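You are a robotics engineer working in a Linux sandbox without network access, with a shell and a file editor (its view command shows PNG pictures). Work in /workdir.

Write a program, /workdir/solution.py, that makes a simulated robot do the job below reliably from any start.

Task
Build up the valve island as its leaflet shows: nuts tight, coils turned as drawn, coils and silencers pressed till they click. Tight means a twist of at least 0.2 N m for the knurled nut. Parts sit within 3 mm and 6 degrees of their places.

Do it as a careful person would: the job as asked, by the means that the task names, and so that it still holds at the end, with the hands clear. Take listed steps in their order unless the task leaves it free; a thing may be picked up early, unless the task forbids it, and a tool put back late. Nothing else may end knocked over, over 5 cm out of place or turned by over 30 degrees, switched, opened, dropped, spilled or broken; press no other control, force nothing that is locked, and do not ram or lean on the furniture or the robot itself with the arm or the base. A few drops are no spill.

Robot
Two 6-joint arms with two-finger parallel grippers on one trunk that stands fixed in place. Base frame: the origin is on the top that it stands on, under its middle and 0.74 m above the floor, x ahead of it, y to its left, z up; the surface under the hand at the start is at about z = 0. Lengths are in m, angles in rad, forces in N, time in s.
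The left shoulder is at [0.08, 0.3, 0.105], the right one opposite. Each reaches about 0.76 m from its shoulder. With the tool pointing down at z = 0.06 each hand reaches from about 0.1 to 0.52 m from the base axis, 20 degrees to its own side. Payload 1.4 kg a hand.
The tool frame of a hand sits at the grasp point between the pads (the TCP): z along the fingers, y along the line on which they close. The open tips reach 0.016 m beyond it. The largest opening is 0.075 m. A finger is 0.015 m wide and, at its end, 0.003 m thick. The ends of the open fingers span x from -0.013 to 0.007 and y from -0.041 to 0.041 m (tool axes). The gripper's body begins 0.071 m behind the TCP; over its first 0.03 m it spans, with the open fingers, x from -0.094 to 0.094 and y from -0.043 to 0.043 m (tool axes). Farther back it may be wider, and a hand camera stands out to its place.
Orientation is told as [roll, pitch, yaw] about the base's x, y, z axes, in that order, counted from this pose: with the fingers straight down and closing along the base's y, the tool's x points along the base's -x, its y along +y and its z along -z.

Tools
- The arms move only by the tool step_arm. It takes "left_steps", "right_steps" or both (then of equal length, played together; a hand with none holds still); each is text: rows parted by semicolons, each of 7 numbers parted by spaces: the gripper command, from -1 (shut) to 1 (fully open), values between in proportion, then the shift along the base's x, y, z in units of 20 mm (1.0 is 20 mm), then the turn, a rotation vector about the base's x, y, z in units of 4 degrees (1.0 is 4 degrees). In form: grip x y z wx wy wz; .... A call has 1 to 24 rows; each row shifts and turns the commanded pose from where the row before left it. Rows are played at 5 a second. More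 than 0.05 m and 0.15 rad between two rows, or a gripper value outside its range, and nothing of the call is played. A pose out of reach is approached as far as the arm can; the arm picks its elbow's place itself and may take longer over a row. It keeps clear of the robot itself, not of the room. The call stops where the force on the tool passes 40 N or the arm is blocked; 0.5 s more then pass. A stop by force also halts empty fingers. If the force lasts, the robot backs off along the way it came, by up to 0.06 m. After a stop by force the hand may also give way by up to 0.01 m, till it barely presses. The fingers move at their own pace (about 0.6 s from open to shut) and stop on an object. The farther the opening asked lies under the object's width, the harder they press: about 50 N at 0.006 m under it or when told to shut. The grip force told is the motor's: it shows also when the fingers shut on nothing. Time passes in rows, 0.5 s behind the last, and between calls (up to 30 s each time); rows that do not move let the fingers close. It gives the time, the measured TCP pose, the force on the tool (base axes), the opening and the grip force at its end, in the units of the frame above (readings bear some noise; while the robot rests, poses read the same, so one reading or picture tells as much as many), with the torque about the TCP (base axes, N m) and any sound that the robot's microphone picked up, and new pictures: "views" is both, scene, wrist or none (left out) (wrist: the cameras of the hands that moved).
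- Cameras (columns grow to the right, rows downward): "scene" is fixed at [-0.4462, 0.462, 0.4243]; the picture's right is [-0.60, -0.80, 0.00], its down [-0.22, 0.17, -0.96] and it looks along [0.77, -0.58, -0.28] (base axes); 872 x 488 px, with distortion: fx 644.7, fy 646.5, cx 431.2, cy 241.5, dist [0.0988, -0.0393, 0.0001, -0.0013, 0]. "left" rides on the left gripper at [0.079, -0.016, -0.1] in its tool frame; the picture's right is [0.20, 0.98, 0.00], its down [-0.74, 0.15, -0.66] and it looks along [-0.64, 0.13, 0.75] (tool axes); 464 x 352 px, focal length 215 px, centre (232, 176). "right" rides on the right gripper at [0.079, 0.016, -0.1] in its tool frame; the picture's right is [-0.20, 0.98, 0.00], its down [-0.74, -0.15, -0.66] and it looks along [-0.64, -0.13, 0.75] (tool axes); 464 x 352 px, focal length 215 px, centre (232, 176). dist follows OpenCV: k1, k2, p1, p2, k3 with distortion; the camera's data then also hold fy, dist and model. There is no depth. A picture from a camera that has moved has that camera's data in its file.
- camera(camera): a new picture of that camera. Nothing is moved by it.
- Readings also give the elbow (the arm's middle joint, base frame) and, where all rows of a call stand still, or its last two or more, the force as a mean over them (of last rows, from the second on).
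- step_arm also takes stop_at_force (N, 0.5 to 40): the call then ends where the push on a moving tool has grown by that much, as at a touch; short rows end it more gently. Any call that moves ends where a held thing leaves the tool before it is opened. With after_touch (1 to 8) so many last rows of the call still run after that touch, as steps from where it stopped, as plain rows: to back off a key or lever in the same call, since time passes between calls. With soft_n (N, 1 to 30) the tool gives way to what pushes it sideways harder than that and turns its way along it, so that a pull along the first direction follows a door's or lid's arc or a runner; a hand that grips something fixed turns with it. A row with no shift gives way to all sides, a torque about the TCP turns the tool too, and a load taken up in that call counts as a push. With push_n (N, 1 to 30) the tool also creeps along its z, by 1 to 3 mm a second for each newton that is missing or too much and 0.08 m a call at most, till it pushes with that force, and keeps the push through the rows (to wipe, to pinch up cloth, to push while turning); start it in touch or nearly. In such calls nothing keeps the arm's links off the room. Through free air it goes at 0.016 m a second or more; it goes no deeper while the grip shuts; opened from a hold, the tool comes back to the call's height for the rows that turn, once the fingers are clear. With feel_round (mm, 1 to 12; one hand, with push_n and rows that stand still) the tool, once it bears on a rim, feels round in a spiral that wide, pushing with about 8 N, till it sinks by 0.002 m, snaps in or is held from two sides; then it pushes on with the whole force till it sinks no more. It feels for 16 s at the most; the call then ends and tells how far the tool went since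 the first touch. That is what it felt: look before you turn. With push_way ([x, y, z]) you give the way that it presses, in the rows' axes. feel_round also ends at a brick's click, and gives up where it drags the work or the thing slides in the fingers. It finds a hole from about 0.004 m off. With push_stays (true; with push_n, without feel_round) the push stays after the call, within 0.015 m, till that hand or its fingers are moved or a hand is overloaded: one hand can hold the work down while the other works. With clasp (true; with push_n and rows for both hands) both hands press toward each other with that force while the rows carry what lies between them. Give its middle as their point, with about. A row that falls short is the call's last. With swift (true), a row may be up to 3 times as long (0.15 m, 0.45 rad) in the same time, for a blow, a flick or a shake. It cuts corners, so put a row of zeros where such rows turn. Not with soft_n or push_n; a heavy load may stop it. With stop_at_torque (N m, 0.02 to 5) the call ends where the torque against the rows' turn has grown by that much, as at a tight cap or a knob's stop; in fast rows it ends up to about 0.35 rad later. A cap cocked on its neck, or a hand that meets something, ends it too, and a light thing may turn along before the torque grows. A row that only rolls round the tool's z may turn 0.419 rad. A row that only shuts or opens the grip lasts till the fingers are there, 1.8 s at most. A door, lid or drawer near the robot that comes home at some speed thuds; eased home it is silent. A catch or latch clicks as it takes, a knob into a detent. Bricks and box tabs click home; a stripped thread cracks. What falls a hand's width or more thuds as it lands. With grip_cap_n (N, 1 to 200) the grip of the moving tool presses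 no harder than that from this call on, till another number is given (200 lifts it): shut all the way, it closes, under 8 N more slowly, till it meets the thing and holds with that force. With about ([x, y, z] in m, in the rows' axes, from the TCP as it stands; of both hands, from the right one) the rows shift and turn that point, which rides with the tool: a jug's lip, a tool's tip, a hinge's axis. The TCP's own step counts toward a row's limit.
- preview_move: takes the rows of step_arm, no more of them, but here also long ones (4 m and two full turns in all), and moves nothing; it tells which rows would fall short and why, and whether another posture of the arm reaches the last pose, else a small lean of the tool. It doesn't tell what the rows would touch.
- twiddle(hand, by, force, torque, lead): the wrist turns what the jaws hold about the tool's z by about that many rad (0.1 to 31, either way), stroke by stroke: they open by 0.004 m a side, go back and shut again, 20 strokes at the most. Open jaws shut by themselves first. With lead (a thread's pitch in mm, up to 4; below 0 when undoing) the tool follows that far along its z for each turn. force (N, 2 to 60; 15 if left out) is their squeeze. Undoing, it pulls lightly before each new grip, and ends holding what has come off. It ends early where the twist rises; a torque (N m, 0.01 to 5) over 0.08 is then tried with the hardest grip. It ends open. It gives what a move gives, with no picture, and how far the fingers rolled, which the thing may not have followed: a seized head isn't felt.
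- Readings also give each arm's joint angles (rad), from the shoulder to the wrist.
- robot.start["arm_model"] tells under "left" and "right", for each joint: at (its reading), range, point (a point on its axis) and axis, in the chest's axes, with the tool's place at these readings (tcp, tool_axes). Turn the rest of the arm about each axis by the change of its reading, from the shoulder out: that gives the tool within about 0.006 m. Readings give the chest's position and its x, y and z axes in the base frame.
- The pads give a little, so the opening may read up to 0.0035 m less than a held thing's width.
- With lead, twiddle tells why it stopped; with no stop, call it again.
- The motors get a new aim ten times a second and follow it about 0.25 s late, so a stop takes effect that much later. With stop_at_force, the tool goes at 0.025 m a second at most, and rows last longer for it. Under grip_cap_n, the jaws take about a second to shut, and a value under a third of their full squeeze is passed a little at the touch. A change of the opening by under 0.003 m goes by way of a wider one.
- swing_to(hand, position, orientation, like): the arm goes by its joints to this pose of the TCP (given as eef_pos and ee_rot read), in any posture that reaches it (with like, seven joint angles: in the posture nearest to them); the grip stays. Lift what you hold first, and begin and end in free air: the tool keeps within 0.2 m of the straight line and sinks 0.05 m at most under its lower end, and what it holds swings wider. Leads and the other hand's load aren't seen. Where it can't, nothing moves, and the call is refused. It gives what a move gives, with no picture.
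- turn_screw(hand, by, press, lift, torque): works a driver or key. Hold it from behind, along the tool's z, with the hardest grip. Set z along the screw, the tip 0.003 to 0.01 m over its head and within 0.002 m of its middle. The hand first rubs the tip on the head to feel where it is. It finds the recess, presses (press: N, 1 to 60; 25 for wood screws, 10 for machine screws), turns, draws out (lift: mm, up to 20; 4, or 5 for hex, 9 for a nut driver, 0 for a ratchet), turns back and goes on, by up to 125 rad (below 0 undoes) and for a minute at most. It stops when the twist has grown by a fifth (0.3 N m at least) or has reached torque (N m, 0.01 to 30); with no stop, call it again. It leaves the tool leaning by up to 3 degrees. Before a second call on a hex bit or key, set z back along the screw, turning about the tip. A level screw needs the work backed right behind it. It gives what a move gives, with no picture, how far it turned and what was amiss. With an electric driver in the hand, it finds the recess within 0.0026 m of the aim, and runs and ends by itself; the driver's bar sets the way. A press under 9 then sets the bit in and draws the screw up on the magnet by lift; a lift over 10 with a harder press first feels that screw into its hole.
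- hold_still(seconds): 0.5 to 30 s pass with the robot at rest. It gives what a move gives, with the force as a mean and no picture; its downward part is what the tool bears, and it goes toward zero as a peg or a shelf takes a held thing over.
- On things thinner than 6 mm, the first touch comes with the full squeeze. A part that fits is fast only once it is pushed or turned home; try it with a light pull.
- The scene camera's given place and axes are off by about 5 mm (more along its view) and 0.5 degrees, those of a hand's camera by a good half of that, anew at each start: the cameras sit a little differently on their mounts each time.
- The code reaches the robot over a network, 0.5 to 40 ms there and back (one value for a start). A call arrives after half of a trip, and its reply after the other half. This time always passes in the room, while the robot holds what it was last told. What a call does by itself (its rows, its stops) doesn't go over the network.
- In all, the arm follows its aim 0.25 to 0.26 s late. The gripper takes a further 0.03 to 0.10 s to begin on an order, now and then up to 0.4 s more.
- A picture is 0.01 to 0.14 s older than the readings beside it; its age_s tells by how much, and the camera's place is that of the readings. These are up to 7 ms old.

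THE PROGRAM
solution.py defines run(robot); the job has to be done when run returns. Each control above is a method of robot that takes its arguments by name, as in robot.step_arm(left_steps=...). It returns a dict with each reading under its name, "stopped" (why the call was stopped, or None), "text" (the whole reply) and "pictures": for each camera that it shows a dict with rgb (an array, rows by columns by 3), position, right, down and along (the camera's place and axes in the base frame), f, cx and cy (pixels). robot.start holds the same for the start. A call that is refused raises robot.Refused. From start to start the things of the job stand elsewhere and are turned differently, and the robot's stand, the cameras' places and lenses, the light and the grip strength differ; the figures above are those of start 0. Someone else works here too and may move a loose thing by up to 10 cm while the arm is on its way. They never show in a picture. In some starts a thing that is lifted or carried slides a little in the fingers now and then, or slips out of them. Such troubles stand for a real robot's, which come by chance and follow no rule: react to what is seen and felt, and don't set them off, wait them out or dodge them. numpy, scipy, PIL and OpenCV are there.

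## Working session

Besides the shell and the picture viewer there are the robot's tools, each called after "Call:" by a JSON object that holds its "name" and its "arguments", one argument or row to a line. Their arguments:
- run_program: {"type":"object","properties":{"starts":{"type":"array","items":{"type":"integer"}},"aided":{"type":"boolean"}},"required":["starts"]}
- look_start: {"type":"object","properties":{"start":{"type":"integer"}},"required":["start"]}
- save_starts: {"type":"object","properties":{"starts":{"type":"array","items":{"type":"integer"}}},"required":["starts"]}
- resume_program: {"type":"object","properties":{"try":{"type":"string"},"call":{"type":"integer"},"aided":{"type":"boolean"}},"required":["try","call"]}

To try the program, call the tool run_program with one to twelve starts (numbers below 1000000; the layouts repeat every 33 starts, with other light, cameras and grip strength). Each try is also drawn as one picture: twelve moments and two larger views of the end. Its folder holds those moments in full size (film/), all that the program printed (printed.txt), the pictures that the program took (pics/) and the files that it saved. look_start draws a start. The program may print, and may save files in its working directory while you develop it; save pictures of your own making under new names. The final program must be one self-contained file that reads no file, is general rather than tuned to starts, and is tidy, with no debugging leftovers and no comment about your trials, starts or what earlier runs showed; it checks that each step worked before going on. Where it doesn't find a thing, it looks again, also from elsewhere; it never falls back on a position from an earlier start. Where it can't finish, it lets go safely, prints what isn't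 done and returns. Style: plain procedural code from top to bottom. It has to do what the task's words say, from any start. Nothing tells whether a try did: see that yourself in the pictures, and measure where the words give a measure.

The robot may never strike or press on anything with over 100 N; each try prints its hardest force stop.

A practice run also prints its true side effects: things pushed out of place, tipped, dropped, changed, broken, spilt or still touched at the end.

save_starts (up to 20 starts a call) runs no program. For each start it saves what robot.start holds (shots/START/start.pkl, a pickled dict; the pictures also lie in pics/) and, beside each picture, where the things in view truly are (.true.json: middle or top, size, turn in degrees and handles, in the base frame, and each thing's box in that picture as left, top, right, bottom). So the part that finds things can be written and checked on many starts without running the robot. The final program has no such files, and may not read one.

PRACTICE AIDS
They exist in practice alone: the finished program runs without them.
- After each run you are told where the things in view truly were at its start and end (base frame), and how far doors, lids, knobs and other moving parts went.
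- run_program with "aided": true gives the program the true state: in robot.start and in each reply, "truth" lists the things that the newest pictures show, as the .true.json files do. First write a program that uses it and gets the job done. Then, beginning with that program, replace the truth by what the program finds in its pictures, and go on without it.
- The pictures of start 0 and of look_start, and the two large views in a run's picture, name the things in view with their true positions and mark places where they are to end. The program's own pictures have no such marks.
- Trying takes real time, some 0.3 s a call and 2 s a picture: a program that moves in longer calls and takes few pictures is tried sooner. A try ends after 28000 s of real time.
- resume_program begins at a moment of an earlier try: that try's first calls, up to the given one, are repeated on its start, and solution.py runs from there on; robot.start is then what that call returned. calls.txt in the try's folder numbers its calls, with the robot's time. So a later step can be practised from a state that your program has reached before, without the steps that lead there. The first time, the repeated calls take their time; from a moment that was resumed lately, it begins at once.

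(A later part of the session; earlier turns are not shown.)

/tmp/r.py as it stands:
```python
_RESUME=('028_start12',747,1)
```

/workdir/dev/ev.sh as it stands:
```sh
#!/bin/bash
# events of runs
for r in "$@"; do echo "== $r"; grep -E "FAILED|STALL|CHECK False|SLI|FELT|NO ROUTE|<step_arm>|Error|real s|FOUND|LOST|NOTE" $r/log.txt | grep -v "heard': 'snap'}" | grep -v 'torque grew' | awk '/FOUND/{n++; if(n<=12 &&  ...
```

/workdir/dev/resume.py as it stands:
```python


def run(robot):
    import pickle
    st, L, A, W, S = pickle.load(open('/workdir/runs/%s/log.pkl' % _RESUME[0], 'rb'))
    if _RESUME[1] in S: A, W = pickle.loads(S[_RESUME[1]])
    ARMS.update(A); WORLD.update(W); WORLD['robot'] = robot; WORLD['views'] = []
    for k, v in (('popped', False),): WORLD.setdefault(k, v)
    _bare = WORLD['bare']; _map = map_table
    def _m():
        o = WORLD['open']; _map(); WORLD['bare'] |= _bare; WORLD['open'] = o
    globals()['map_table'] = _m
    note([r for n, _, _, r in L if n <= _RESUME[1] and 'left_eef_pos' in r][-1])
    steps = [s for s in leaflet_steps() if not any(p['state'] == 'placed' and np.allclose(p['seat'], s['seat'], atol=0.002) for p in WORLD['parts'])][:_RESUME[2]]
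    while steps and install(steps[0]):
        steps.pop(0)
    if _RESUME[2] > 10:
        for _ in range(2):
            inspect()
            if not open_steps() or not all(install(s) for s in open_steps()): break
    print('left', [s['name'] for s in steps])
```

Call:
{"name": "run_program", "arguments": {
  "starts": [66,67,68,69,71,72,76,77,78,79,80],
  "aided": true
}}

```text
start 66: the program ran to its end; ended at 1198 s after 620 calls; force stops 0; side effects: none; picture: runs/034_start66/film.png
truly, at the start (base frame, m): blue valve middle [0.151, 0.209, 0.026], turned -176.0 degrees; yellow valve middle [0.127, 0.015, 0.026], turned -170.0 degrees; knurled nut middle [0.05, -0.14, 0.008], turned -123.0 degrees; solenoid coil middle [0.168, -0.523, 0.013], turned 94.0 degrees; knurled nut middle [0.398, -0.192, 0.008], turned -149.0 degrees; solenoid coil middle [0.405, -0.108, 0.013], turned 16.0 degrees; knurled nut middle [0.229, -0.416, 0.008], turned -19.0 degrees; solenoid coil middle [0.413, -0.322, 0.013], turned -164.0 degrees; silencer middle [0.411, 0.075, 0.022], turned -7.0 degrees; silencer middle [0.353, -0.072, 0.022], turned 30.0 degrees; silencer stand middle [0.365, 0.105, 0.009], turned -90.0 degrees; leaflet middle [0.599, -0.16, 0.133], turned -81.0 degrees; notebook middle [0.64, 0.35, 0.007], turned -82.0 degrees
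truly, at the end (base frame, m): blue valve middle [0.29, -0.07, 0.058], turned -90.0 degrees; yellow valve middle [0.29, -0.12, 0.058], turned -90.0 degrees; red valve middle [0.29, -0.17, 0.058], turned -90.0 degrees; knurled nut middle [0.276, -0.12, 0.068], turned 114.0 degrees; solenoid coil middle [0.326, -0.12, 0.073], turned -90.0 degrees; knurled nut middle [0.276, -0.17, 0.068], turned -125.0 degrees; solenoid coil middle [0.326, -0.17, 0.073], turned -91.0 degrees; knurled nut middle [0.276, -0.07, 0.068], turned 139.0 degrees; solenoid coil middle [0.326, -0.07, 0.073], turned -90.0 degrees; silencer middle [0.29, -0.214, 0.043], turned 113.0 degrees; silencer middle [0.29, -0.026, 0.043], turned 171.0 degrees; silencer stand middle [0.365, 0.105, 0.009], turned -90.0 degrees; leaflet middle [0.599, -0.16, 0.133], turned -81.0 degrees
The valve island is built.

start 67: the program ran to its end; ended at 1290 s after 720 calls; force stops 0; side effects: none; picture: runs/034_start67/film.png
truly, at the start (base frame, m): blue valve middle [0.24, 0.388, 0.026], turned 172.0 degrees; yellow valve middle [0.266, 0.568, 0.026], turned 150.0 degrees; red valve middle [0.419, 0.245, 0.026], turned 163.0 degrees; knurled nut middle [0.387, 0.097, 0.008], turned 16.0 degrees; solenoid coil middle [0.169, -0.004, 0.013], turned -46.0 degrees; knurled nut middle [0.187, 0.233, 0.008], turned -105.0 degrees; solenoid coil middle [0.365, -0.003, 0.013], turned 61.0 degrees; knurled nut middle [0.091, 0.0, 0.008], turned -102.0 degrees; solenoid coil middle [0.175, -0.223, 0.013], turned 133.0 degrees; silencer middle [0.178, 0.432, 0.022], turned 28.0 degrees; silencer middle [0.427, 0.423, 0.022], turned 113.0 degrees; silencer stand middle [0.365, 0.405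, 0.009], turned -90.0 degrees; leaflet middle [0.578, 0.142, 0.133], turned -89.0 degrees; notebook middle [0.64, 0.65, 0.007], turned -82.0 degrees
truly, at the end (base frame, m): blue valve middle [0.29, 0.23, 0.058], turned -90.0 degrees; yellow valve middle [0.29, 0.18, 0.058], turned -90.0 degrees; red valve middle [0.29, 0.131, 0.058], turned -90.0 degrees; knurled nut middle [0.276, 0.18, 0.068], turned -43.0 degrees; solenoid coil middle [0.326, 0.23, 0.073], turned -90.0 degrees; knurled nut middle [0.276, 0.23, 0.068], turned -8.0 degrees; solenoid coil middle [0.326, 0.131, 0.073], turned -90.0 degrees; knurled nut middle [0.276, 0.13, 0.068], turned -127.0 degrees; solenoid coil middle [0.326, 0.18, 0.073], turned -90.0 degrees; silencer middle [0.29, 0.274, 0.043], turned 48.0 degrees; silencer middle [0.29, 0.086, 0.043], turned -148.0 degrees; silencer stand middle [0.365, 0.405, 0.009], turned -90.0 degrees; leaflet middle [0.578, 0.142, 0.133], turned -89.0 degrees
The valve island is built.

start 68: the program ran to its end; ended at 1187 s after 635 calls; force stops 0; side effects: none; picture: runs/034_start68/film.png
truly, at the start (base frame, m): blue valve middle [0.176, 0.43, 0.026], turned -139.0 degrees; yellow valve middle [0.428, 0.243, 0.026], turned -141.0 degrees; red valve middle [0.15, 0.553, 0.026], turned 33.0 degrees; knurled nut middle [0.289, 0.002, 0.008], turned 24.0 degrees; knurled nut middle [0.194, 0.239, 0.008], turned 10.0 degrees; solenoid coil middle [0.381, -0.016, 0.013], turned -70.0 degrees; knurled nut middle [0.194, 0.166, 0.008], turned 90.0 degrees; solenoid coil middle [0.06, 0.139, 0.013], turned -137.0 degrees; silencer middle [0.191, 0.352, 0.022], turned -76.0 degrees; silencer middle [0.407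, 0.152, 0.022], turned -31.0 degrees; leaflet middle [0.605, 0.195, 0.133], turned -84.0 degrees; silencer stand middle [0.365, 0.505, 0.009], turned -90.0 degrees
truly, at the end (base frame, m): blue valve middle [0.29, 0.33, 0.058], turned -90.0 degrees; yellow valve middle [0.29, 0.28, 0.058], turned -90.0 degrees; red valve middle [0.29, 0.23, 0.058], turned -90.0 degrees; knurled nut middle [0.276, 0.28, 0.068], turned -46.0 degrees; solenoid coil middle [0.326, 0.33, 0.073], turned -90.0 degrees; knurled nut middle [0.276, 0.23, 0.068], turned -150.0 degrees; solenoid coil middle [0.326, 0.23, 0.073], turned -90.0 degrees; knurled nut middle [0.276, 0.33, 0.068], turned 130.0 degrees; solenoid coil middle [0.326, 0.28, 0.073], turned -90.0 degrees; silencer middle [0.29, 0.374, 0.043], turned -45.0 degrees; silencer middle [0.29, 0.186, 0.043], turned 140.0 degrees; leaflet middle [0.605, 0.195, 0.133], turned -84.0 degrees
The valve island is built.

start 69: the program ran to its end; ended at 1224 s after 621 calls; force stops 0; side effects: none; picture: runs/034_start69/film.png
truly, at the start (base frame, m): blue valve middle [0.178, 0.486, 0.026], turned -120.0 degrees; yellow valve middle [0.362, 0.498, 0.026], turned -78.0 degrees; knurled nut middle [0.359, -0.222, 0.008], turned -151.0 degrees; solenoid coil middle [0.395, 0.301, 0.013], turned -162.0 degrees; knurled nut middle [0.21, -0.198, 0.008], turned -21.0 degrees; solenoid coil middle [0.113, -0.136, 0.013], turned 70.0 degrees; knurled nut middle [0.371, -0.02, 0.008], turned -53.0 degrees; solenoid coil middle [0.209, -0.117, 0.013], turned -168.0 degrees; silencer middle [0.279, 0.425, 0.022], turned 102.0 degrees; silencer middle [0.401, 0.243, 0.022], turned -159.0 degrees;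 silencer stand middle [0.365, 0.405, 0.009], turned -90.0 degrees; leaflet middle [0.574, 0.245, 0.133], turned -82.0 degrees; notebook middle [0.64, 0.65, 0.007], turned -82.0 degrees
truly, at the end (base frame, m): blue valve middle [0.29, 0.23, 0.058], turned -90.0 degrees; yellow valve middle [0.29, 0.18, 0.058], turned -90.0 degrees; red valve middle [0.29, 0.13, 0.058], turned -90.0 degrees; knurled nut middle [0.276, 0.13, 0.068], turned -156.0 degrees; solenoid coil middle [0.326, 0.23, 0.073], turned -90.0 degrees; knurled nut middle [0.276, 0.18, 0.068], turned 129.0 degrees; solenoid coil middle [0.326, 0.181, 0.073], turned -90.0 degrees; knurled nut middle [0.276, 0.23, 0.068], turned -155.0 degrees; solenoid coil middle [0.326, 0.13, 0.073], turned -90.0 degrees; silencer middle [0.29, 0.274, 0.043], turned 22.0 degrees; silencer middle [0.29, 0.086, 0.043], turned -30.0 degrees; silencer stand middle [0.365, 0.405, 0.009], turned -90.0 degrees; leaflet middle [0.574, 0.245, 0.133], turned -82.0 degrees
The valve island is built.

start 71: the program ran to its end; ended at 1207 s after 615 calls; force stops 0; side effects: none; picture: runs/034_start71/film.png
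truly, at the start (base frame, m): blue valve middle [0.299, 0.205, 0.026], turned -109.0 degrees; yellow valve middle [0.259, 0.141, 0.026], turned 92.0 degrees; red valve middle [0.122, 0.089, 0.026], turned -61.0 degrees; solenoid coil middle [0.24, -0.353, 0.013], turned -173.0 degrees; knurled nut middle [0.442, -0.287, 0.008], turned 107.0 degrees; solenoid coil middle [0.126, -0.11, 0.013], turned 13.0 degrees; knurled nut middle [0.353, -0.324, 0.008], turned 153.0 degrees; solenoid coil middle [0.269, -0.521, 0.013], turned 30.0 degrees; silencer middle [0.371, -0.031, 0.022], turned -173.0 degrees; silencer middle [0.186, -0.129, 0.022], turned -21.0 degrees; silencer stand middle [0.365, 0.105, 0.009], turned -90.0 degrees; notebook middle [0.64, 0.35, 0.007], turned -82.0 degrees; leaflet middle [0.604, -0.053, 0.133], turned -92.0 degrees
truly, at the end (base frame, m): blue valve middle [0.29, -0.07, 0.058], turned -90.0 degrees; yellow valve middle [0.29, -0.12, 0.058], turned -90.0 degrees; red valve middle [0.29, -0.17, 0.058], turned -90.0 degrees; knurled nut middle [0.276, -0.17, 0.068], turned 54.0 degrees; solenoid coil middle [0.326, -0.12, 0.073], turned -90.0 degrees; knurled nut middle [0.276, -0.12, 0.068], turned 135.0 degrees; solenoid coil middle [0.326, -0.07, 0.073], turned -90.0 degrees; knurled nut middle [0.276, -0.07, 0.068], turned 23.0 degrees; solenoid coil middle [0.326, -0.17, 0.073], turned -90.0 degrees; silencer middle [0.29, -0.214, 0.043], turned -142.0 degrees; silencer middle [0.29, -0.026, 0.043], turned 60.0 degrees; silencer stand middle [0.365, 0.105, 0.009], turned -90.0 degrees; leaflet middle [0.604, -0.053, 0.133], turned -92.0 degrees; notebook middle [0.64, 0.35, 0.007], turned -82.0 degrees
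The valve island is built.

start 72: the program ran to its end; ended at 1708 s after 1042 calls; force stops 0; side effects: none; picture: runs/034_start72/film.png
truly, at the start (base frame, m): blue valve middle [0.557, 0.264, 0.026], turned 59.0 degrees; yellow valve middle [0.694, 0.212, 0.026], turned 63.0 degrees; red valve middle [0.385, 0.187, 0.026], turned -92.0 degrees; knurled nut middle [0.272, -0.036, 0.008], turned 67.0 degrees; solenoid coil middle [0.115, -0.009, 0.013], turned -41.0 degrees; knurled nut middle [0.473, 0.197, 0.008], turned -52.0 degrees; solenoid coil middle [0.26, 0.111, 0.013], turned -21.0 degrees; knurled nut middle [0.302, 0.176, 0.008], turned 160.0 degrees; solenoid coil middle [0.241, 0.041, 0.013], turned 142.0 degrees; silencer middle [0.574, -0.034, 0.022], turned -147.0 degrees; silencer middle [0.514, -0.066, 0.022], turned 125.0 degrees; leaflet middle [0.645, -0.267, 0.076], turned 168.0 degrees; silencer stand middle [0.655, -0.015, 0.009], turned 180.0 degrees
truly, at the end (base frame, m): blue valve middle [0.48, 0.06, 0.058], turned -180.0 degrees; yellow valve middle [0.43, 0.06, 0.058], turned -180.0 degrees; red valve middle [0.38, 0.06, 0.058], turned -180.0 degrees; knurled nut middle [0.43, 0.074, 0.068], turned 45.0 degrees; solenoid coil middle [0.43, 0.024, 0.073], turned 180.0 degrees; knurled nut middle [0.38, 0.074, 0.068], turned -84.0 degrees; solenoid coil middle [0.384, 0.025, 0.073], turned -157.0 degrees; knurled nut middle [0.48, 0.074, 0.068], turned 85.0 degrees; solenoid coil middle [0.48, 0.024, 0.073], turned -180.0 degrees; silencer middle [0.336, 0.06, 0.043], turned 102.0 degrees; silencer middle [0.524, 0.06, 0.043], turned 54.0 degrees; leaflet middle [0.675, -0.296, 0.076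], turned 173.0 degrees
Not done: coil of the red valve

start 76: the program ran to its end; ended at 1303 s after 662 calls; force stops 0; side effects: none; picture: runs/034_start76/film.png
truly, at the start (base frame, m): blue valve middle [0.238, 0.099, 0.026], turned 111.0 degrees; yellow valve middle [0.319, 0.24, 0.026], turned 159.0 degrees; red valve middle [0.419, -0.032, 0.026], turned 151.0 degrees; solenoid coil middle [0.406, -0.242, 0.013], turned 79.0 degrees; knurled nut middle [0.41, -0.333, 0.008], turned -59.0 degrees; solenoid coil middle [0.103, -0.467, 0.013], turned 165.0 degrees; knurled nut middle [0.158, -0.238, 0.008], turned 111.0 degrees; solenoid coil middle [0.201, -0.435, 0.013], turned 145.0 degrees; silencer middle [0.411, -0.126, 0.022], turned 172.0 degrees; silencer middle [0.191, 0.027, 0.022], turned 98.0 degrees; silencer stand middle [0.365, 0.105, 0.009], turned -90.0 degrees; notebook middle [0.64, 0.35, 0.007], turned -82.0 degrees; leaflet middle [0.616, -0.134, 0.133], turned -99.0 degrees
truly, at the end (base frame, m): blue valve middle [0.29, -0.07, 0.058], turned -90.0 degrees; yellow valve middle [0.29, -0.12, 0.058], turned -90.0 degrees; red valve middle [0.29, -0.17, 0.058], turned -90.0 degrees; knurled nut middle [0.276, -0.07, 0.068], turned 137.0 degrees; solenoid coil middle [0.326, -0.171, 0.073], turned -90.0 degrees; knurled nut middle [0.276, -0.12, 0.068], turned 159.0 degrees; solenoid coil middle [0.326, -0.07, 0.073], turned -90.0 degrees; knurled nut middle [0.276, -0.17, 0.068], turned 68.0 degrees; solenoid coil middle [0.326, -0.12, 0.073], turned -90.0 degrees; silencer middle [0.29, -0.214, 0.043], turned -148.0 degrees; silencer middle [0.29, -0.026, 0.043], turned -92.0 degrees; silencer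 stand middle [0.365, 0.105, 0.009], turned -90.0 degrees; leaflet middle [0.616, -0.134, 0.133], turned -99.0 degrees; notebook middle [0.64, 0.35, 0.007], turned -82.0 degrees
The valve island is built.

start 77: the program ran to its end; ended at 1271 s after 617 calls; force stops 0; side effects: none; picture: runs/034_start77/film.png
truly, at the start (base frame, m): blue valve middle [0.417, -0.053, 0.026], turned -142.0 degrees; yellow valve middle [0.266, 0.22, 0.026], turned -60.0 degrees; red valve middle [0.117, -0.031, 0.026], turned 48.0 degrees; knurled nut middle [0.396, -0.196, 0.008], turned 85.0 degrees; knurled nut middle [0.188, -0.398, 0.008], turned -76.0 degrees; solenoid coil middle [0.183, -0.177, 0.013], turned -84.0 degrees; knurled nut middle [0.427, -0.287, 0.008], turned -21.0 degrees; solenoid coil middle [0.47, -0.184, 0.013], turned -78.0 degrees; silencer middle [0.415, 0.125, 0.022], turned -7.0 degrees; silencer middle [0.303, 0.323, 0.022], turned -1.0 degrees; silencer stand middle [0.365, 0.205, 0.009], turned -90.0 degrees; leaflet middle [0.586, 0.094, 0.133], turned -87.0 degrees; notebook middle [0.64, 0.45, 0.007], turned -82.0 degrees
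truly, at the end (base frame, m): blue valve middle [0.29, 0.03, 0.058], turned -90.0 degrees; yellow valve middle [0.29, -0.02, 0.058], turned -90.0 degrees; red valve middle [0.29, -0.07, 0.058], turned -90.0 degrees; knurled nut middle [0.276, -0.02, 0.068], turned 111.0 degrees; solenoid coil middle [0.326, -0.07, 0.073], turned -90.0 degrees; knurled nut middle [0.276, 0.03, 0.068], turned 124.0 degrees; solenoid coil middle [0.326, 0.03, 0.073], turned -90.0 degrees; knurled nut middle [0.276, -0.07, 0.068], turned 8.0 degrees; solenoid coil middle [0.326, -0.02, 0.073], turned -90.0 degrees; silencer middle [0.29, -0.114, 0.043], turned 104.0 degrees; silencer middle [0.29, 0.074, 0.043], turned 88.0 degrees; silencer stand middle [0.365, 0.205, 0.009], turned -90.0 degrees; leaflet middle [0.586, 0.094, 0.133], turned -87.0 degrees
The valve island is built.

start 78: the program ran to its end; ended at 1175 s after 604 calls; force stops 0; side effects: none; picture: runs/034_start78/film.png
truly, at the start (base frame, m): blue valve middle [0.119, 0.585, 0.026], turned -168.0 degrees; yellow valve middle [0.312, 0.642, 0.026], turned 9.0 degrees; red valve middle [0.196, 0.487, 0.026], turned -153.0 degrees; knurled nut middle [0.199, 0.081, 0.008], turned 176.0 degrees; solenoid coil middle [0.311, 0.006, 0.013], turned 158.0 degrees; knurled nut middle [0.203, -0.079, 0.008], turned -29.0 degrees; solenoid coil middle [0.392, 0.12, 0.013], turned -111.0 degrees; knurled nut middle [0.412, 0.302, 0.008], turned 131.0 degrees; solenoid coil middle [0.392, -0.06, 0.013], turned -129.0 degrees; leaflet middle [0.603, 0.186, 0.133], turned -79.0 degrees; silencer stand middle [0.365, 0.505, 0.009], turned -90.0 degrees
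truly, at the end (base frame, m): blue valve middle [0.29, 0.33, 0.058], turned -90.0 degrees; yellow valve middle [0.29, 0.28, 0.058], turned -90.0 degrees; red valve middle [0.29, 0.23, 0.058], turned -90.0 degrees; knurled nut middle [0.276, 0.33, 0.068], turned -48.0 degrees; solenoid coil middle [0.326, 0.331, 0.073], turned -90.0 degrees; knurled nut middle [0.276, 0.23, 0.068], turned -102.0 degrees; solenoid coil middle [0.326, 0.28, 0.073], turned -90.0 degrees; knurled nut middle [0.276, 0.28, 0.068], turned -171.0 degrees; solenoid coil middle [0.326, 0.23, 0.073], turned -90.0 degrees; silencer middle [0.29, 0.374, 0.043], turned 11.0 degrees; silencer middle [0.29, 0.186, 0.043], turned 101.0 degrees; silencer stand middle [0.365, 0.505, 0.009], turned -90.0 degrees; leaflet middle [0.603, 0.186, 0.133], turned -79.0 degrees
The valve island is built.

start 79: the program ran to its end; ended at 1269 s after 678 calls; force stops 0; side effects: none; picture: runs/034_start79/film.png
truly, at the start (base frame, m): blue valve middle [0.501, 0.189, 0.026], turned 66.0 degrees; yellow valve middle [0.237, 0.223, 0.026], turned -83.0 degrees; red valve middle [0.232, 0.092, 0.026], turned 136.0 degrees; knurled nut middle [0.196, -0.182, 0.008], turned 101.0 degrees; solenoid coil middle [0.396, -0.142, 0.013], turned -73.0 degrees; knurled nut middle [0.173, -0.485, 0.008], turned 60.0 degrees; solenoid coil middle [0.3, -0.56, 0.013], turned 2.0 degrees; knurled nut middle [0.137, -0.09, 0.008], turned -180.0 degrees; solenoid coil middle [0.332, -0.415, 0.013], turned 177.0 degrees; silencer middle [0.446, -0.031, 0.022], turned 48.0 degrees; leaflet middle [0.594, -0.187, 0.133], turned -91.0 degrees; silencer stand middle [0.365, 0.105, 0.009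], turned -90.0 degrees; notebook middle [0.64, 0.35, 0.007], turned -82.0 degrees
truly, at the end (base frame, m): blue valve middle [0.29, -0.07, 0.058], turned -90.0 degrees; yellow valve middle [0.29, -0.119, 0.058], turned -90.0 degrees; red valve middle [0.29, -0.17, 0.058], turned -91.0 degrees; knurled nut middle [0.276, -0.17, 0.068], turned 99.0 degrees; solenoid coil middle [0.326, -0.07, 0.073], turned -90.0 degrees; knurled nut middle [0.276, -0.07, 0.068], turned -142.0 degrees; solenoid coil middle [0.326, -0.171, 0.073], turned -90.0 degrees; knurled nut middle [0.276, -0.12, 0.068], turned 19.0 degrees; solenoid coil middle [0.326, -0.119, 0.073], turned -90.0 degrees; silencer middle [0.29, -0.026, 0.043], turned -61.0 degrees; silencer middle [0.29, -0.214, 0.043], turned -163.0 degrees; silencer stand middle [0.365, 0.105, 0.009], turned -90.0 degrees; leaflet middle [0.594, -0.187, 0.133], turned -91.0 degrees; notebook middle [0.64, 0.35, 0.007], turned -82.0 degrees
The valve island is built.

start 80: the program ran to its end; ended at 1339 s after 658 calls; force stops 0; side effects: none; picture: runs/034_start80/film.png
truly, at the start (base frame, m): blue valve middle [0.148, 0.034, 0.026], turned 122.0 degrees; yellow valve middle [0.459, 0.345, 0.026], turned -161.0 degrees; red valve middle [0.209, 0.343, 0.026], turned 138.0 degrees; knurled nut middle [0.377, -0.301, 0.008], turned 127.0 degrees; solenoid coil middle [0.484, -0.264, 0.013], turned -15.0 degrees; knurled nut middle [0.35, -0.14, 0.008], turned 42.0 degrees; solenoid coil middle [0.29, -0.196, 0.013], turned -137.0 degrees; knurled nut middle [0.289, -0.328, 0.008], turned -13.0 degrees; solenoid coil middle [0.12, -0.114, 0.013], turned 128.0 degrees; silencer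 middle [0.175, 0.119, 0.022], turned 93.0 degrees; silencer middle [0.294, 0.226, 0.022], turned 104.0 degrees; silencer stand middle [0.365, 0.255, 0.009], turned -90.0 degrees; leaflet middle [0.558, 0.013, 0.133], turned -82.0 degrees; notebook middle [0.64, 0.5, 0.007], turned -82.0 degrees
truly, at the end (base frame, m): blue valve middle [0.29, 0.08, 0.058], turned -90.0 degrees; yellow valve middle [0.29, 0.03, 0.058], turned -90.0 degrees; red valve middle [0.29, -0.02, 0.058], turned -90.0 degrees; knurled nut middle [0.276, 0.03, 0.068], turned -4.0 degrees; solenoid coil middle [0.326, -0.02, 0.073], turned -90.0 degrees; knurled nut middle [0.276, -0.02, 0.068], turned 64.0 degrees; solenoid coil middle [0.326, 0.03, 0.073], turned -90.0 degrees; knurled nut middle [0.276, 0.08, 0.068], turned -100.0 degrees; solenoid coil middle [0.326, 0.08, 0.073], turned -90.0 degrees; silencer middle [0.29, 0.124, 0.043], turned -155.0 degrees; silencer middle [0.29, -0.064, 0.043], turned 154.0 degrees; silencer stand middle [0.365, 0.255, 0.009], turned -90.0 degrees; leaflet middle [0.558, 0.013, 0.133], turned -82.0 degrees
The valve island is built.
```

```bash
cd /workdir; N=14 dev/ev.sh runs/034_start* | cut -c1-150
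```

```text
== runs/034_start66
[118]    <step_arm> {'left hand out of reach, approached as far as the arm can': "row 4 (row 4: the arm would meet the robot's body; short by 0.003 m 
[120]    <step_arm> {'left hand out of reach, approached as far as the arm can': "row 1 (row 1: the arm would meet the robot's body; short by 0.004 m 
[563]   SLID from 0.6458
[570]    <step_arm> {'stopped': "stopped in row 7 (right hand): the force on the tool changed by as much as was asked; the commanded pose now lies on 
[571]   STALL [ 0.2  0.2  7.3 -0.3 -1.4  0.2] [-1.89  0.42  3.28]
[619] NOTE inspected 2 False []
[620] real s 937.1 cpu 90.97
== runs/034_start67
[548]    <step_arm> {'stopped': 'stopped in row 3 (right hand): the held thing left the tool; the commanded pose is now the measured one'}
[548]   SLIPPED [349.97  -1.56  92.58]
[549]   PUT FAILED
[555] FOUND grey coil [395.67  37.79  13.81] tilt 89.94 5.491 0.9123
[719] NOTE inspected 2 False []
[720] real s 944.6 cpu 90.57
== runs/034_start68
[380]   PICK FAILED
[384] FOUND grey nut [143.72 252.94   7.96] tilt 0.02891 2.074 0.8571
[634] NOTE inspected 1 False []
[635] real s 916.5 cpu 88.04
== runs/034_start69
[182]   SLIPPED [179.99   7.31  92.76]
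[183]   PICK FAILED
[187] FOUND red valve [180.29  25.21  26.82] tilt 0.2314 5.76 0.8528
[322]    <step_arm> {'stopped': "stopped in row 4 (left hand): the force on the tool changed by as much as was asked; the commanded pose now lies on t
[323]   STALL [-0.3  0.  10.7  0.2  0.5 -0.6] [-0.47 -0.09  0.68]
[563]   SLID from 0.6827
[620] NOTE inspected 1 False []
[621] real s 900.9 cpu 85.05
== runs/034_start71
[614] NOTE inspected 3 False []
[615] real s 898.6 cpu 86.45
== runs/034_start72
[866]   PICK FAILED
[914]   SLID from 0.6102
[934]   SLIPPED [533.9  -52.36  91.69]
[935]   PICK FAILED
[944] FOUND yellow silencer [585.06 -26.28   8.5 ] tilt 94.93 2.371 0.9254
[956]    <step_arm> {'stopped': 'stopped in row 24 (right hand): the held thing left the tool; the commanded pose is now the measured one', 'heard': '
[956]   SLIPPED [361.33  -8.   235.55]
[957]   PUT FAILED
[962] FOUND yellow silencer [ 283.53 -145.18    8.89] tilt 94.87 3.244 0.8267
[989]    <step_arm> {'heard': 'pop'}
[992] NOTE inspected 2 False ['coil of the red valve']
[996] FOUND grey coil [ 21.73 -33.34  22.95] tilt 89.95 1.582 0.7519
[1042] NOTE no move coil of the red valve [('loose', array([ 21.73, -33.34,  22.95]))]
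[1042] real s 1307 cpu 216.1
== runs/034_start76
[661] NOTE inspected 3 False []
[662] real s 969.3 cpu 91.77
== runs/034_start77
[616] NOTE inspected 2 False []
[617] real s 939.8 cpu 87.64
== runs/034_start78
[587]   SLID from 0.5345
[603] NOTE inspected 2 False []
[604] real s 877.5 cpu 81.81
== runs/034_start79
[677] NOTE inspected 2 False []
[678] real s 931.1 cpu 86.89
== runs/034_start80
[170]   SLID from 0.6961
[188]   PICK FAILED
[192] FOUND grey nut [ 268.98 -395.65    8.04] tilt 0.004857 2.397 0.9184
[563]    <step_arm> {'stopped': 'stopped in row 3 (left hand): the held thing left the tool; the commanded pose is now the measured one'}
[563]   SLIPPED [293.65 205.91 105.42]
[564]   PUT FAILED
[568] FOUND yellow silencer [343.29 196.82   8.86] tilt 94.87 0.9951 0.6786
[657] NOTE inspected 2 False []
[658] real s 958.2 cpu 109.3
```

```bash
cd /workdir; ls; wc -l src/*; ls runs | tail -30; cat dev/sh.sh dev/ev.sh dev/res.sh; cat dev/tr.py
```

```text
dev
pics
runs
shots
solution.py
src
start0
   116 src/10_geometry.py
   123 src/20_shapes.py
   169 src/30_fit.py
   166 src/40_calib.py
   285 src/50_motion.py
   153 src/60_look.py
   156 src/65_find.py
   169 src/67_hunt.py
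   220 src/70_plan.py
    80 src/75_odd.py
   419 src/80_handle.py
   157 src/90_run.py
  2213 total
028_start10
028_start11
028_start12
028_start13
028_start14
028_start33
029_start12
030_start12
031_start12
032_start12
033_start70
033_start73
033_start74
033_start75
033_start81
033_start82
033_start83
033_start84
033_start85
034_start66
034_start67
034_start68
034_start69
034_start71
034_start72
034_start76
034_start77
034_start78
034_start79
034_start80
#!/bin/bash
# sh.sh run from to : log lines of these calls, shortened
awk -v a=$2 -v b=$3 '{n=substr($1,2)+0} n>=a&&n<=b' /workdir/runs/$1/log.txt | grep -v "<preview" | sed -E "s/the commanded pose.*//; s/stopped in row/row/; s/\{'stopped': //; s/ +/ /g; s/\[ /[/g; s/'//g; s/push_way: \[0, 0, -1\]//" | cut -c1-${W:-175}
#!/bin/bash
# events of runs
for r in "$@"; do echo "== $r"; grep -E "FAILED|STALL|CHECK False|SLI|FELT|NO ROUTE|<step_arm>|Error|real s|FOUND|LOST|NOTE" $r/log.txt | grep -v "heard': 'snap'}" | grep -v 'torque grew' | awk '/FOUND/{n++; if(n<=12 && (c==""||c==$1)){c=$1; next}} {print}' | cut -c1-170 | tail -${N:-14}; done
#!/bin/bash
# res.sh RUN CALL NSTEPS [extra]: builds a program that goes on from that call (a MOVE line's call, or the end)
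echo "_RESUME=('$1',$2,$3)" > /tmp/r.py; shift 3; python3 /workdir/dev/build.py /workdir/dev/resume.py /tmp/r.py "$@"
import pickle,sys
# tr.py run kind call... : truth of that kind at those calls
st,L,A,W,S=pickle.load(open(f'/workdir/runs/{sys.argv[1]}/log.pkl','rb'))
for n,_,_,r in L:
    if str(n) in sys.argv[3:]: print(n,[(t['centre'],t['yaw'],t['tilt'],t['foot_top_z']) for t in r.get('truth') or [] if t['name'].endswith(sys.argv[2])])
```

```bash
cd /workdir; W=220 dev/sh.sh 034_start72 940 1010 | head -150
```

```text
[940] play right 16 {} lag [-0.8 -0.5 0.5 0.1 0. -0. ] F [1.7 1.9 1. ] T [-0.01 0.08 -0.05] w 0.075 0
[942] play right 24 {} lag [0.5 -1.3 0.1 -0.1 0. -0. ] F [-1.1 -0.7 0.2] T [-0.08 0.02 0.02] w 0.075 0.2
[943] play right 3 {} lag [-0. 0.1 1. 0.1 -0.2 0.1] F [2.8 0.8 1.5] T [-0.02 0.06 0.06] w 0.075 0.1
[944] FOUND yellow silencer [585.06 -26.28 8.5 ] tilt 94.93 2.371 0.9254
[944] odd options 5890
[944] MOVE silencer right cost 2.095 last False from [585.06 -26.28 8.5 ] to [328.28 -100.24 10.83] w 0.036 lean -49.12
[945] play right 22 {} lag [-0.5 1.2 -0.5 0.1 -0.1 -0.2] F [-4.5 -4.1 -1. ] T [0.04 0. 0.04] w 0.036 0.2
[946] again silencer [1.8 -4.9 2.6 -0.8 0.3 -0.1] score 0.75 seen 1
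[947] play right 6 {stop_at_force: 18} lag [0.9 -1.1 0.1 -0.3 0.2 -0.1] F [-0.3 -0.4 1.2] T [0.01 0.06 -0.04] w 0.036 0
[948] again silencer [-0.9 0.6 -3.2 -0.4 -0.1 -0.1] score 0.8298 seen 1
[949] play right 4 {stop_at_force: 18} lag [1. -1.2 0.8 -0.3 0.5 -0.1] F [-4.3 -1.9 0.7] T [0. -0.03 -0.06] w 0.036 0.1
[950] again silencer [-0.2 -1.7 6.8 -1.3 -0.3 -0.2] score 0.7857 seen 1
[951] play right 1 {stop_at_force: 18} lag [-0.2 -0. -0.1 -0.1 -0. 0.1] F [-2.8 -2. 1.7] T [0.01 0.01 -0.05] w 0.036 0
[952] again silencer [-1. -0.3 3.2 1.7 0.1 -0.1] score 0.75 seen 1
[953] play right 1 {grip_cap_n: 200} lag [0.1 -0.1 -0.4 -0.3 -0.2 0. ] F [-2.5 -1.3 0.1] T [-0.02 -0.06 -0.03] w 0.0177 52.1
[954] play right 4 {} lag [-2.6 -0.1 -2.2 0.1 0.4 0.1] F [-0.3 -0.3 -2. ] T [0.02 -0.03 -0.01] w 0.0177 51.9
[955] play right 3 {} lag [-2.4 0.5 -1.1 0.2 0. 0. ] F [-0.1 0. -2. ] T [0. -0.03 0. ] w 0.0177 51.8
[956] <step_arm> row 24 (right hand): the held thing left the tool; 
[956] play right 24 {} lag [14.9 15. 1.2 2.9 -1.6 1.3] F [-0.5 0.2 -1.5] T [-0.03 -0.02 -0.01] w 0 40.4
[956] SLIPPED [361.33 -8. 235.55]
[957] play right 1 {} lag [1. -0.6 0.8 -0. -0.1 0.1] F [-1.3 -0.4 -1.5] T [0.03 -0.02 -0.03] w 0.036 0
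[957] PUT FAILED
[958] play right 19 {} lag [0.7 1. 0.9 -0. -0.3 0.1] F [0.8 -0.1 1.1] T [-0.01 -0.02 0.05] w 0.036 0
[959] play left 21 {} lag [-0. 0.5 0.1 -0.4 0.2 0.1] F [-1.8 2.3 -1.5] T [-0.04 0.01 -0.01] w 0.0747 0.1
[961] play left 15 {} lag [-1.1 -0.9 -1.1 0.3 -0.2 -0. ] F [1.2 -2.5 0.6] T [0.03 0.02 0.02] w 0.0747 0
[962] FOUND yellow silencer [283.53 -145.18 8.89] tilt 94.87 3.244 0.8267
[962] MOVE silencer left cost 11.56 last True from [283.53 -145.18 8.89] to [340.19 59.35 21.01] w 0.028 lean -39.87
[963] play left 15 {} lag [0. -0.2 1.6 0.2 0.4 -0.4] F [0.4 -0.7 0.5] T [0.03 -0.04 -0.02] w 0.0276 0
[964] again silencer [5.9 -1.8 -2.2 -0.5 -0.2 0. ] score 0.8041 seen 1
[965] play left 5 {stop_at_force: 18} lag [1.6 0.4 -0.5 0.2 -0.2 0.2] F [-0.5 0. 1.5] T [0.04 0. 0.02] w 0.0276 0
[966] again silencer [-0.5 0.6 1. 0.8 0. -0. ] score 0.8362 seen 1
[967] play left 4 {stop_at_force: 18} lag [1.1 -0.3 -0.6 0. -0.1 -0.1] F [0.3 -0.1 0.9] T [0.05 0.02 0.01] w 0.0276 0
[968] again silencer [-1.2 0.7 -0.5 -0.2 0. -0. ] score 0.8761 seen 1
[969] play left 1 {stop_at_force: 18} lag [0.2 0.1 -0.3 -0. -0.1 0.2] F [-1.5 1.4 0.7] T [0.01 0.02 -0.02] w 0.0276 0.2
[970] again silencer [0.3 0.7 0.4 -0.1 -0. 0. ] score 0.9115 seen 1
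[971] play left 1 {grip_cap_n: 200} lag [1.1 0.3 -0.7 0.1 -0.2 0.1] F [-0.7 1.9 0.3] T [-0.05 0. -0.01] w 0.0146 52.1
[972] play left 4 {} lag [-0.1 -1. -0.7 -0.2 0.2 0. ] F [0.5 0.5 -2.3] T [-0.02 -0.01 -0.01] w 0.0146 51.6
[973] play left 3 {} lag [0.4 -0.3 -1.4 -0.2 0.2 0. ] F [0.9 -0.8 -3.2] T [-0.07 -0.02 -0.02] w 0.0146 52.5
[974] play left 24 {} lag [-1. -0.6 -2.4 -0.2 -0.8 0.4] F [0.2 -2.4 0.1] T [-0.08 0.11 -0.02] w 0.0146 51.9
[975] play left 4 {} lag [-0.7 0.1 -0.3 0. -0.8 0.5] F [-0.4 0. 1.2] T [0.02 0.04 0.03] w 0.0146 52.3
[976] held [-0.7 0. -0.2 -0.1 -0.8 -0. ] 0.9841 62
[976] island [1.7 3.8 2.3 0.3 0. -0.1] 0.8988 870
[977] play left 2 {stop_at_force: 18} lag [0.1 0.4 -0.4 -0.2 -0.6 -0.2] F [0.7 1.6 0.5] T [0.02 0.07 0.01] w 0.0146 51.7
[978] held [0. 0. -0. -0. 0.1 0. ] 0.9048 57
[978] island [2.6 4.2 2.2 0.4 0.1 -0.1] 0.8869 761
[978] error [-0.8 -0.1 18.6 -0.3 -0.6 0. ] lag [-0.1 -0.2 0.2 0.1 0.3 0.1]
[979] play left 1 {stop_at_force: 18} lag [0.1 0.7 -0.9 -0.3 -0.3 -0.2] F [-0.1 0.5 0.8] T [0.05 0.04 -0.01] w 0.0146 51.9
[980] held [-0. 0. -0. -0. 0. 0.] 0.9365 59
[980] island [2.6 4. 2.2 0.4 0.1 -0.1] 0.8735 732
[980] error [-1. 0.5 13.7 -0.2 -0. 0. ] lag [-0. -0.4 0.6 0.2 0.3 0.2]
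[981] play left 1 {stop_at_force: 18} lag [0.7 0.6 -0. -0.3 -0.3 -0.3] F [0.5 -1.8 -0.7] T [0.02 0.03 -0.02] w 0.0146 51.9
[982] held [-0. 0. 0. 0.2 0.1 -0. ] 0.9048 57
[982] island [2.9 4.6 2.7 0.4 0.1 -0.1] 0.8673 706
[982] error [0.3 -0.1 12.8 -0.1 0.1 -0. ] lag [-0.3 -0.6 0.3 0.2 0.3 0.2]
[983] play left 7 {stop_at_force: 12} lag [-1.3 0.4 0.6 0.2 0.4 -0. ] F [-1. 1. 2.5] T [0.01 0.07 0.01] w 0.0146 51.7
[983] lowered 1.662 
[984] <step_arm> {heard: snap}
[984] play left 6 {push_n: 18, } lag [1.9 -1.8 -2.8 0.5 4.2 -0.6] F [-13.5 -0.6 27.4] T [-0.63 2.99 0.72] w 0.0146 52.2
[984] pushed -3.02 snap [-13.5 -0.6 27.4]
[985] play left 1 {} lag [1.1 4.5 -0.4 0.9 -0.5 0.9] F [-11.3 -4.3 24.2] T [-0.34 2.64 0.97] w 0.0282 0
[986] play left 3 {} lag [15.1 -1.3 -8.4 -0.4 -3.3 0.4] F [0. 2.9 0.1] T [-0.01 -0.07 -0.04] w 0.0285 0
[987] play left 2 {} lag [8.8 -1. -5.3 -0.3 -2.2 0.2] F [0.6 -1.3 -0.1] T [-0.02 0.06 0. ] w 0.0285 0
[988] island [4.4 -0.5 2.3 0.3 -0.3 -0.2] 0.8838 829
[988] OFF SEAT silencer [-0. 0. -0. 0.3 0.1 0. ] 0.8621 75
[988] CHECK True
[989] <step_arm> {heard: pop}
[989] play left 14 {} lag [-0.7 -1.6 -3.6 0. -0.5 0.1] F [2. -1.8 1. ] T [0.03 0.03 0.05] w 0.075 0
[990] island [0.1 1.6 2.6 0. -0.2 0.4] 0.8917 659
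[990] OFF SEAT coil [0. 0.1 -0.1 -0.3 0.2 -3.4] 0.3543 45
[991] play left 11 {} lag [0.8 -0.2 -1.6 -0.1 -0.3 -0.4] F [-2.4 1.8 -1.7] T [-0.05 -0.05 -0.02] w 0.075 0
[992] island [-0.6 0.1 0.6 -0.2 -0. 0.1] 0.837 1063
[992] OFF SEAT coil [-0. 0.1 0. -0.6 -0.3 5.9] 0.5437 56
[992] island [-0.3 1.7 2.5 -0.1 -0.1 0.5] 0.8051 533
[992] OFF SEAT coil [-0. -0.4 0.1 0.6 0.4 0.6] 0.9184 135
[992] island [-0.5 1.4 2.1 -0.1 -0.2 0.3] 0.8017 570
[992] OFF SEAT coil [-0.1 0.2 0.2 -0.5 0.1 0.1] 0.9608 98
[992] island [-0.8 1.3 2.2 -0.2 -0.2 0.4] 0.8289 688
[992] OFF SEAT silencer [0. 0. 0. 0. 0. 0.] 0 0
[992] island [-0.9 -0.1 -0. -0.3 -0. 0.1] 0.8032 1016
[992] OFF SEAT silencer [0.1 -0. 0.4 -0.2 0.4 -0. ] 0.8689 53
[992] island [0.5 1.5 2.3 0.2 -0.2 0.4] 0.8173 653
[992] OFF SEAT silencer [-0. -0. 0.2 0.4 -0.1 -0. ] 0.8333 25
[992] NOTE inspected 2 False [coil of the red valve]
[993] play left 4 {} lag [0.9 -0. 0.5 0.2 -0.3 0.3] F [-3. 3.1 -2.3] T [-0.03 0.01 0.08] w 0.075 0
[995] play left 12 {} lag [-0. -0.5 0.7 -0.4 0.1 -0.2] F [2.5 -1.1 0.8] T [-0.01 0. -0.03] w 0.075 0
[996] FOUND grey coil [21.73 -33.34 22.95] tilt 89.95 1.582 0.7519
[997] play left 1 {} lag [-0.2 -0.5 0. -0.2 0. 0.2] F [-0.2 -1. 0.4] T [-0.04 0. -0.02] w 0.0459 0.1
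[999] play left 14 {} lag [-0.1 0.4 -0.1 0.1 -0.2 -0.2] F [1.8 1.2 2.3] T [0. 0.03 -0.04] w 0.0459 0.1
[1000] play right 1 {} lag [-0.1 0.4 0.3 -0. -0.1 0. ] F [0. -0.8 -0.3] T [0.01 0. 0.01] w 0.0459 0.1
[1008] play left 1 {} lag [-0.4 0.4 0.4 0.2 -0.2 0.2] F [0.3 0.7 0.5] T [-0.02 -0.01 -0.01] w 0.04 0
[1010] play left 1 {} lag [-0.3 0.4 0.3 0.2 -0.2 0.2] F [1.2 0.2 -0.7] T [-0.01 -0.01 -0.02] w 0.044 0.1
```

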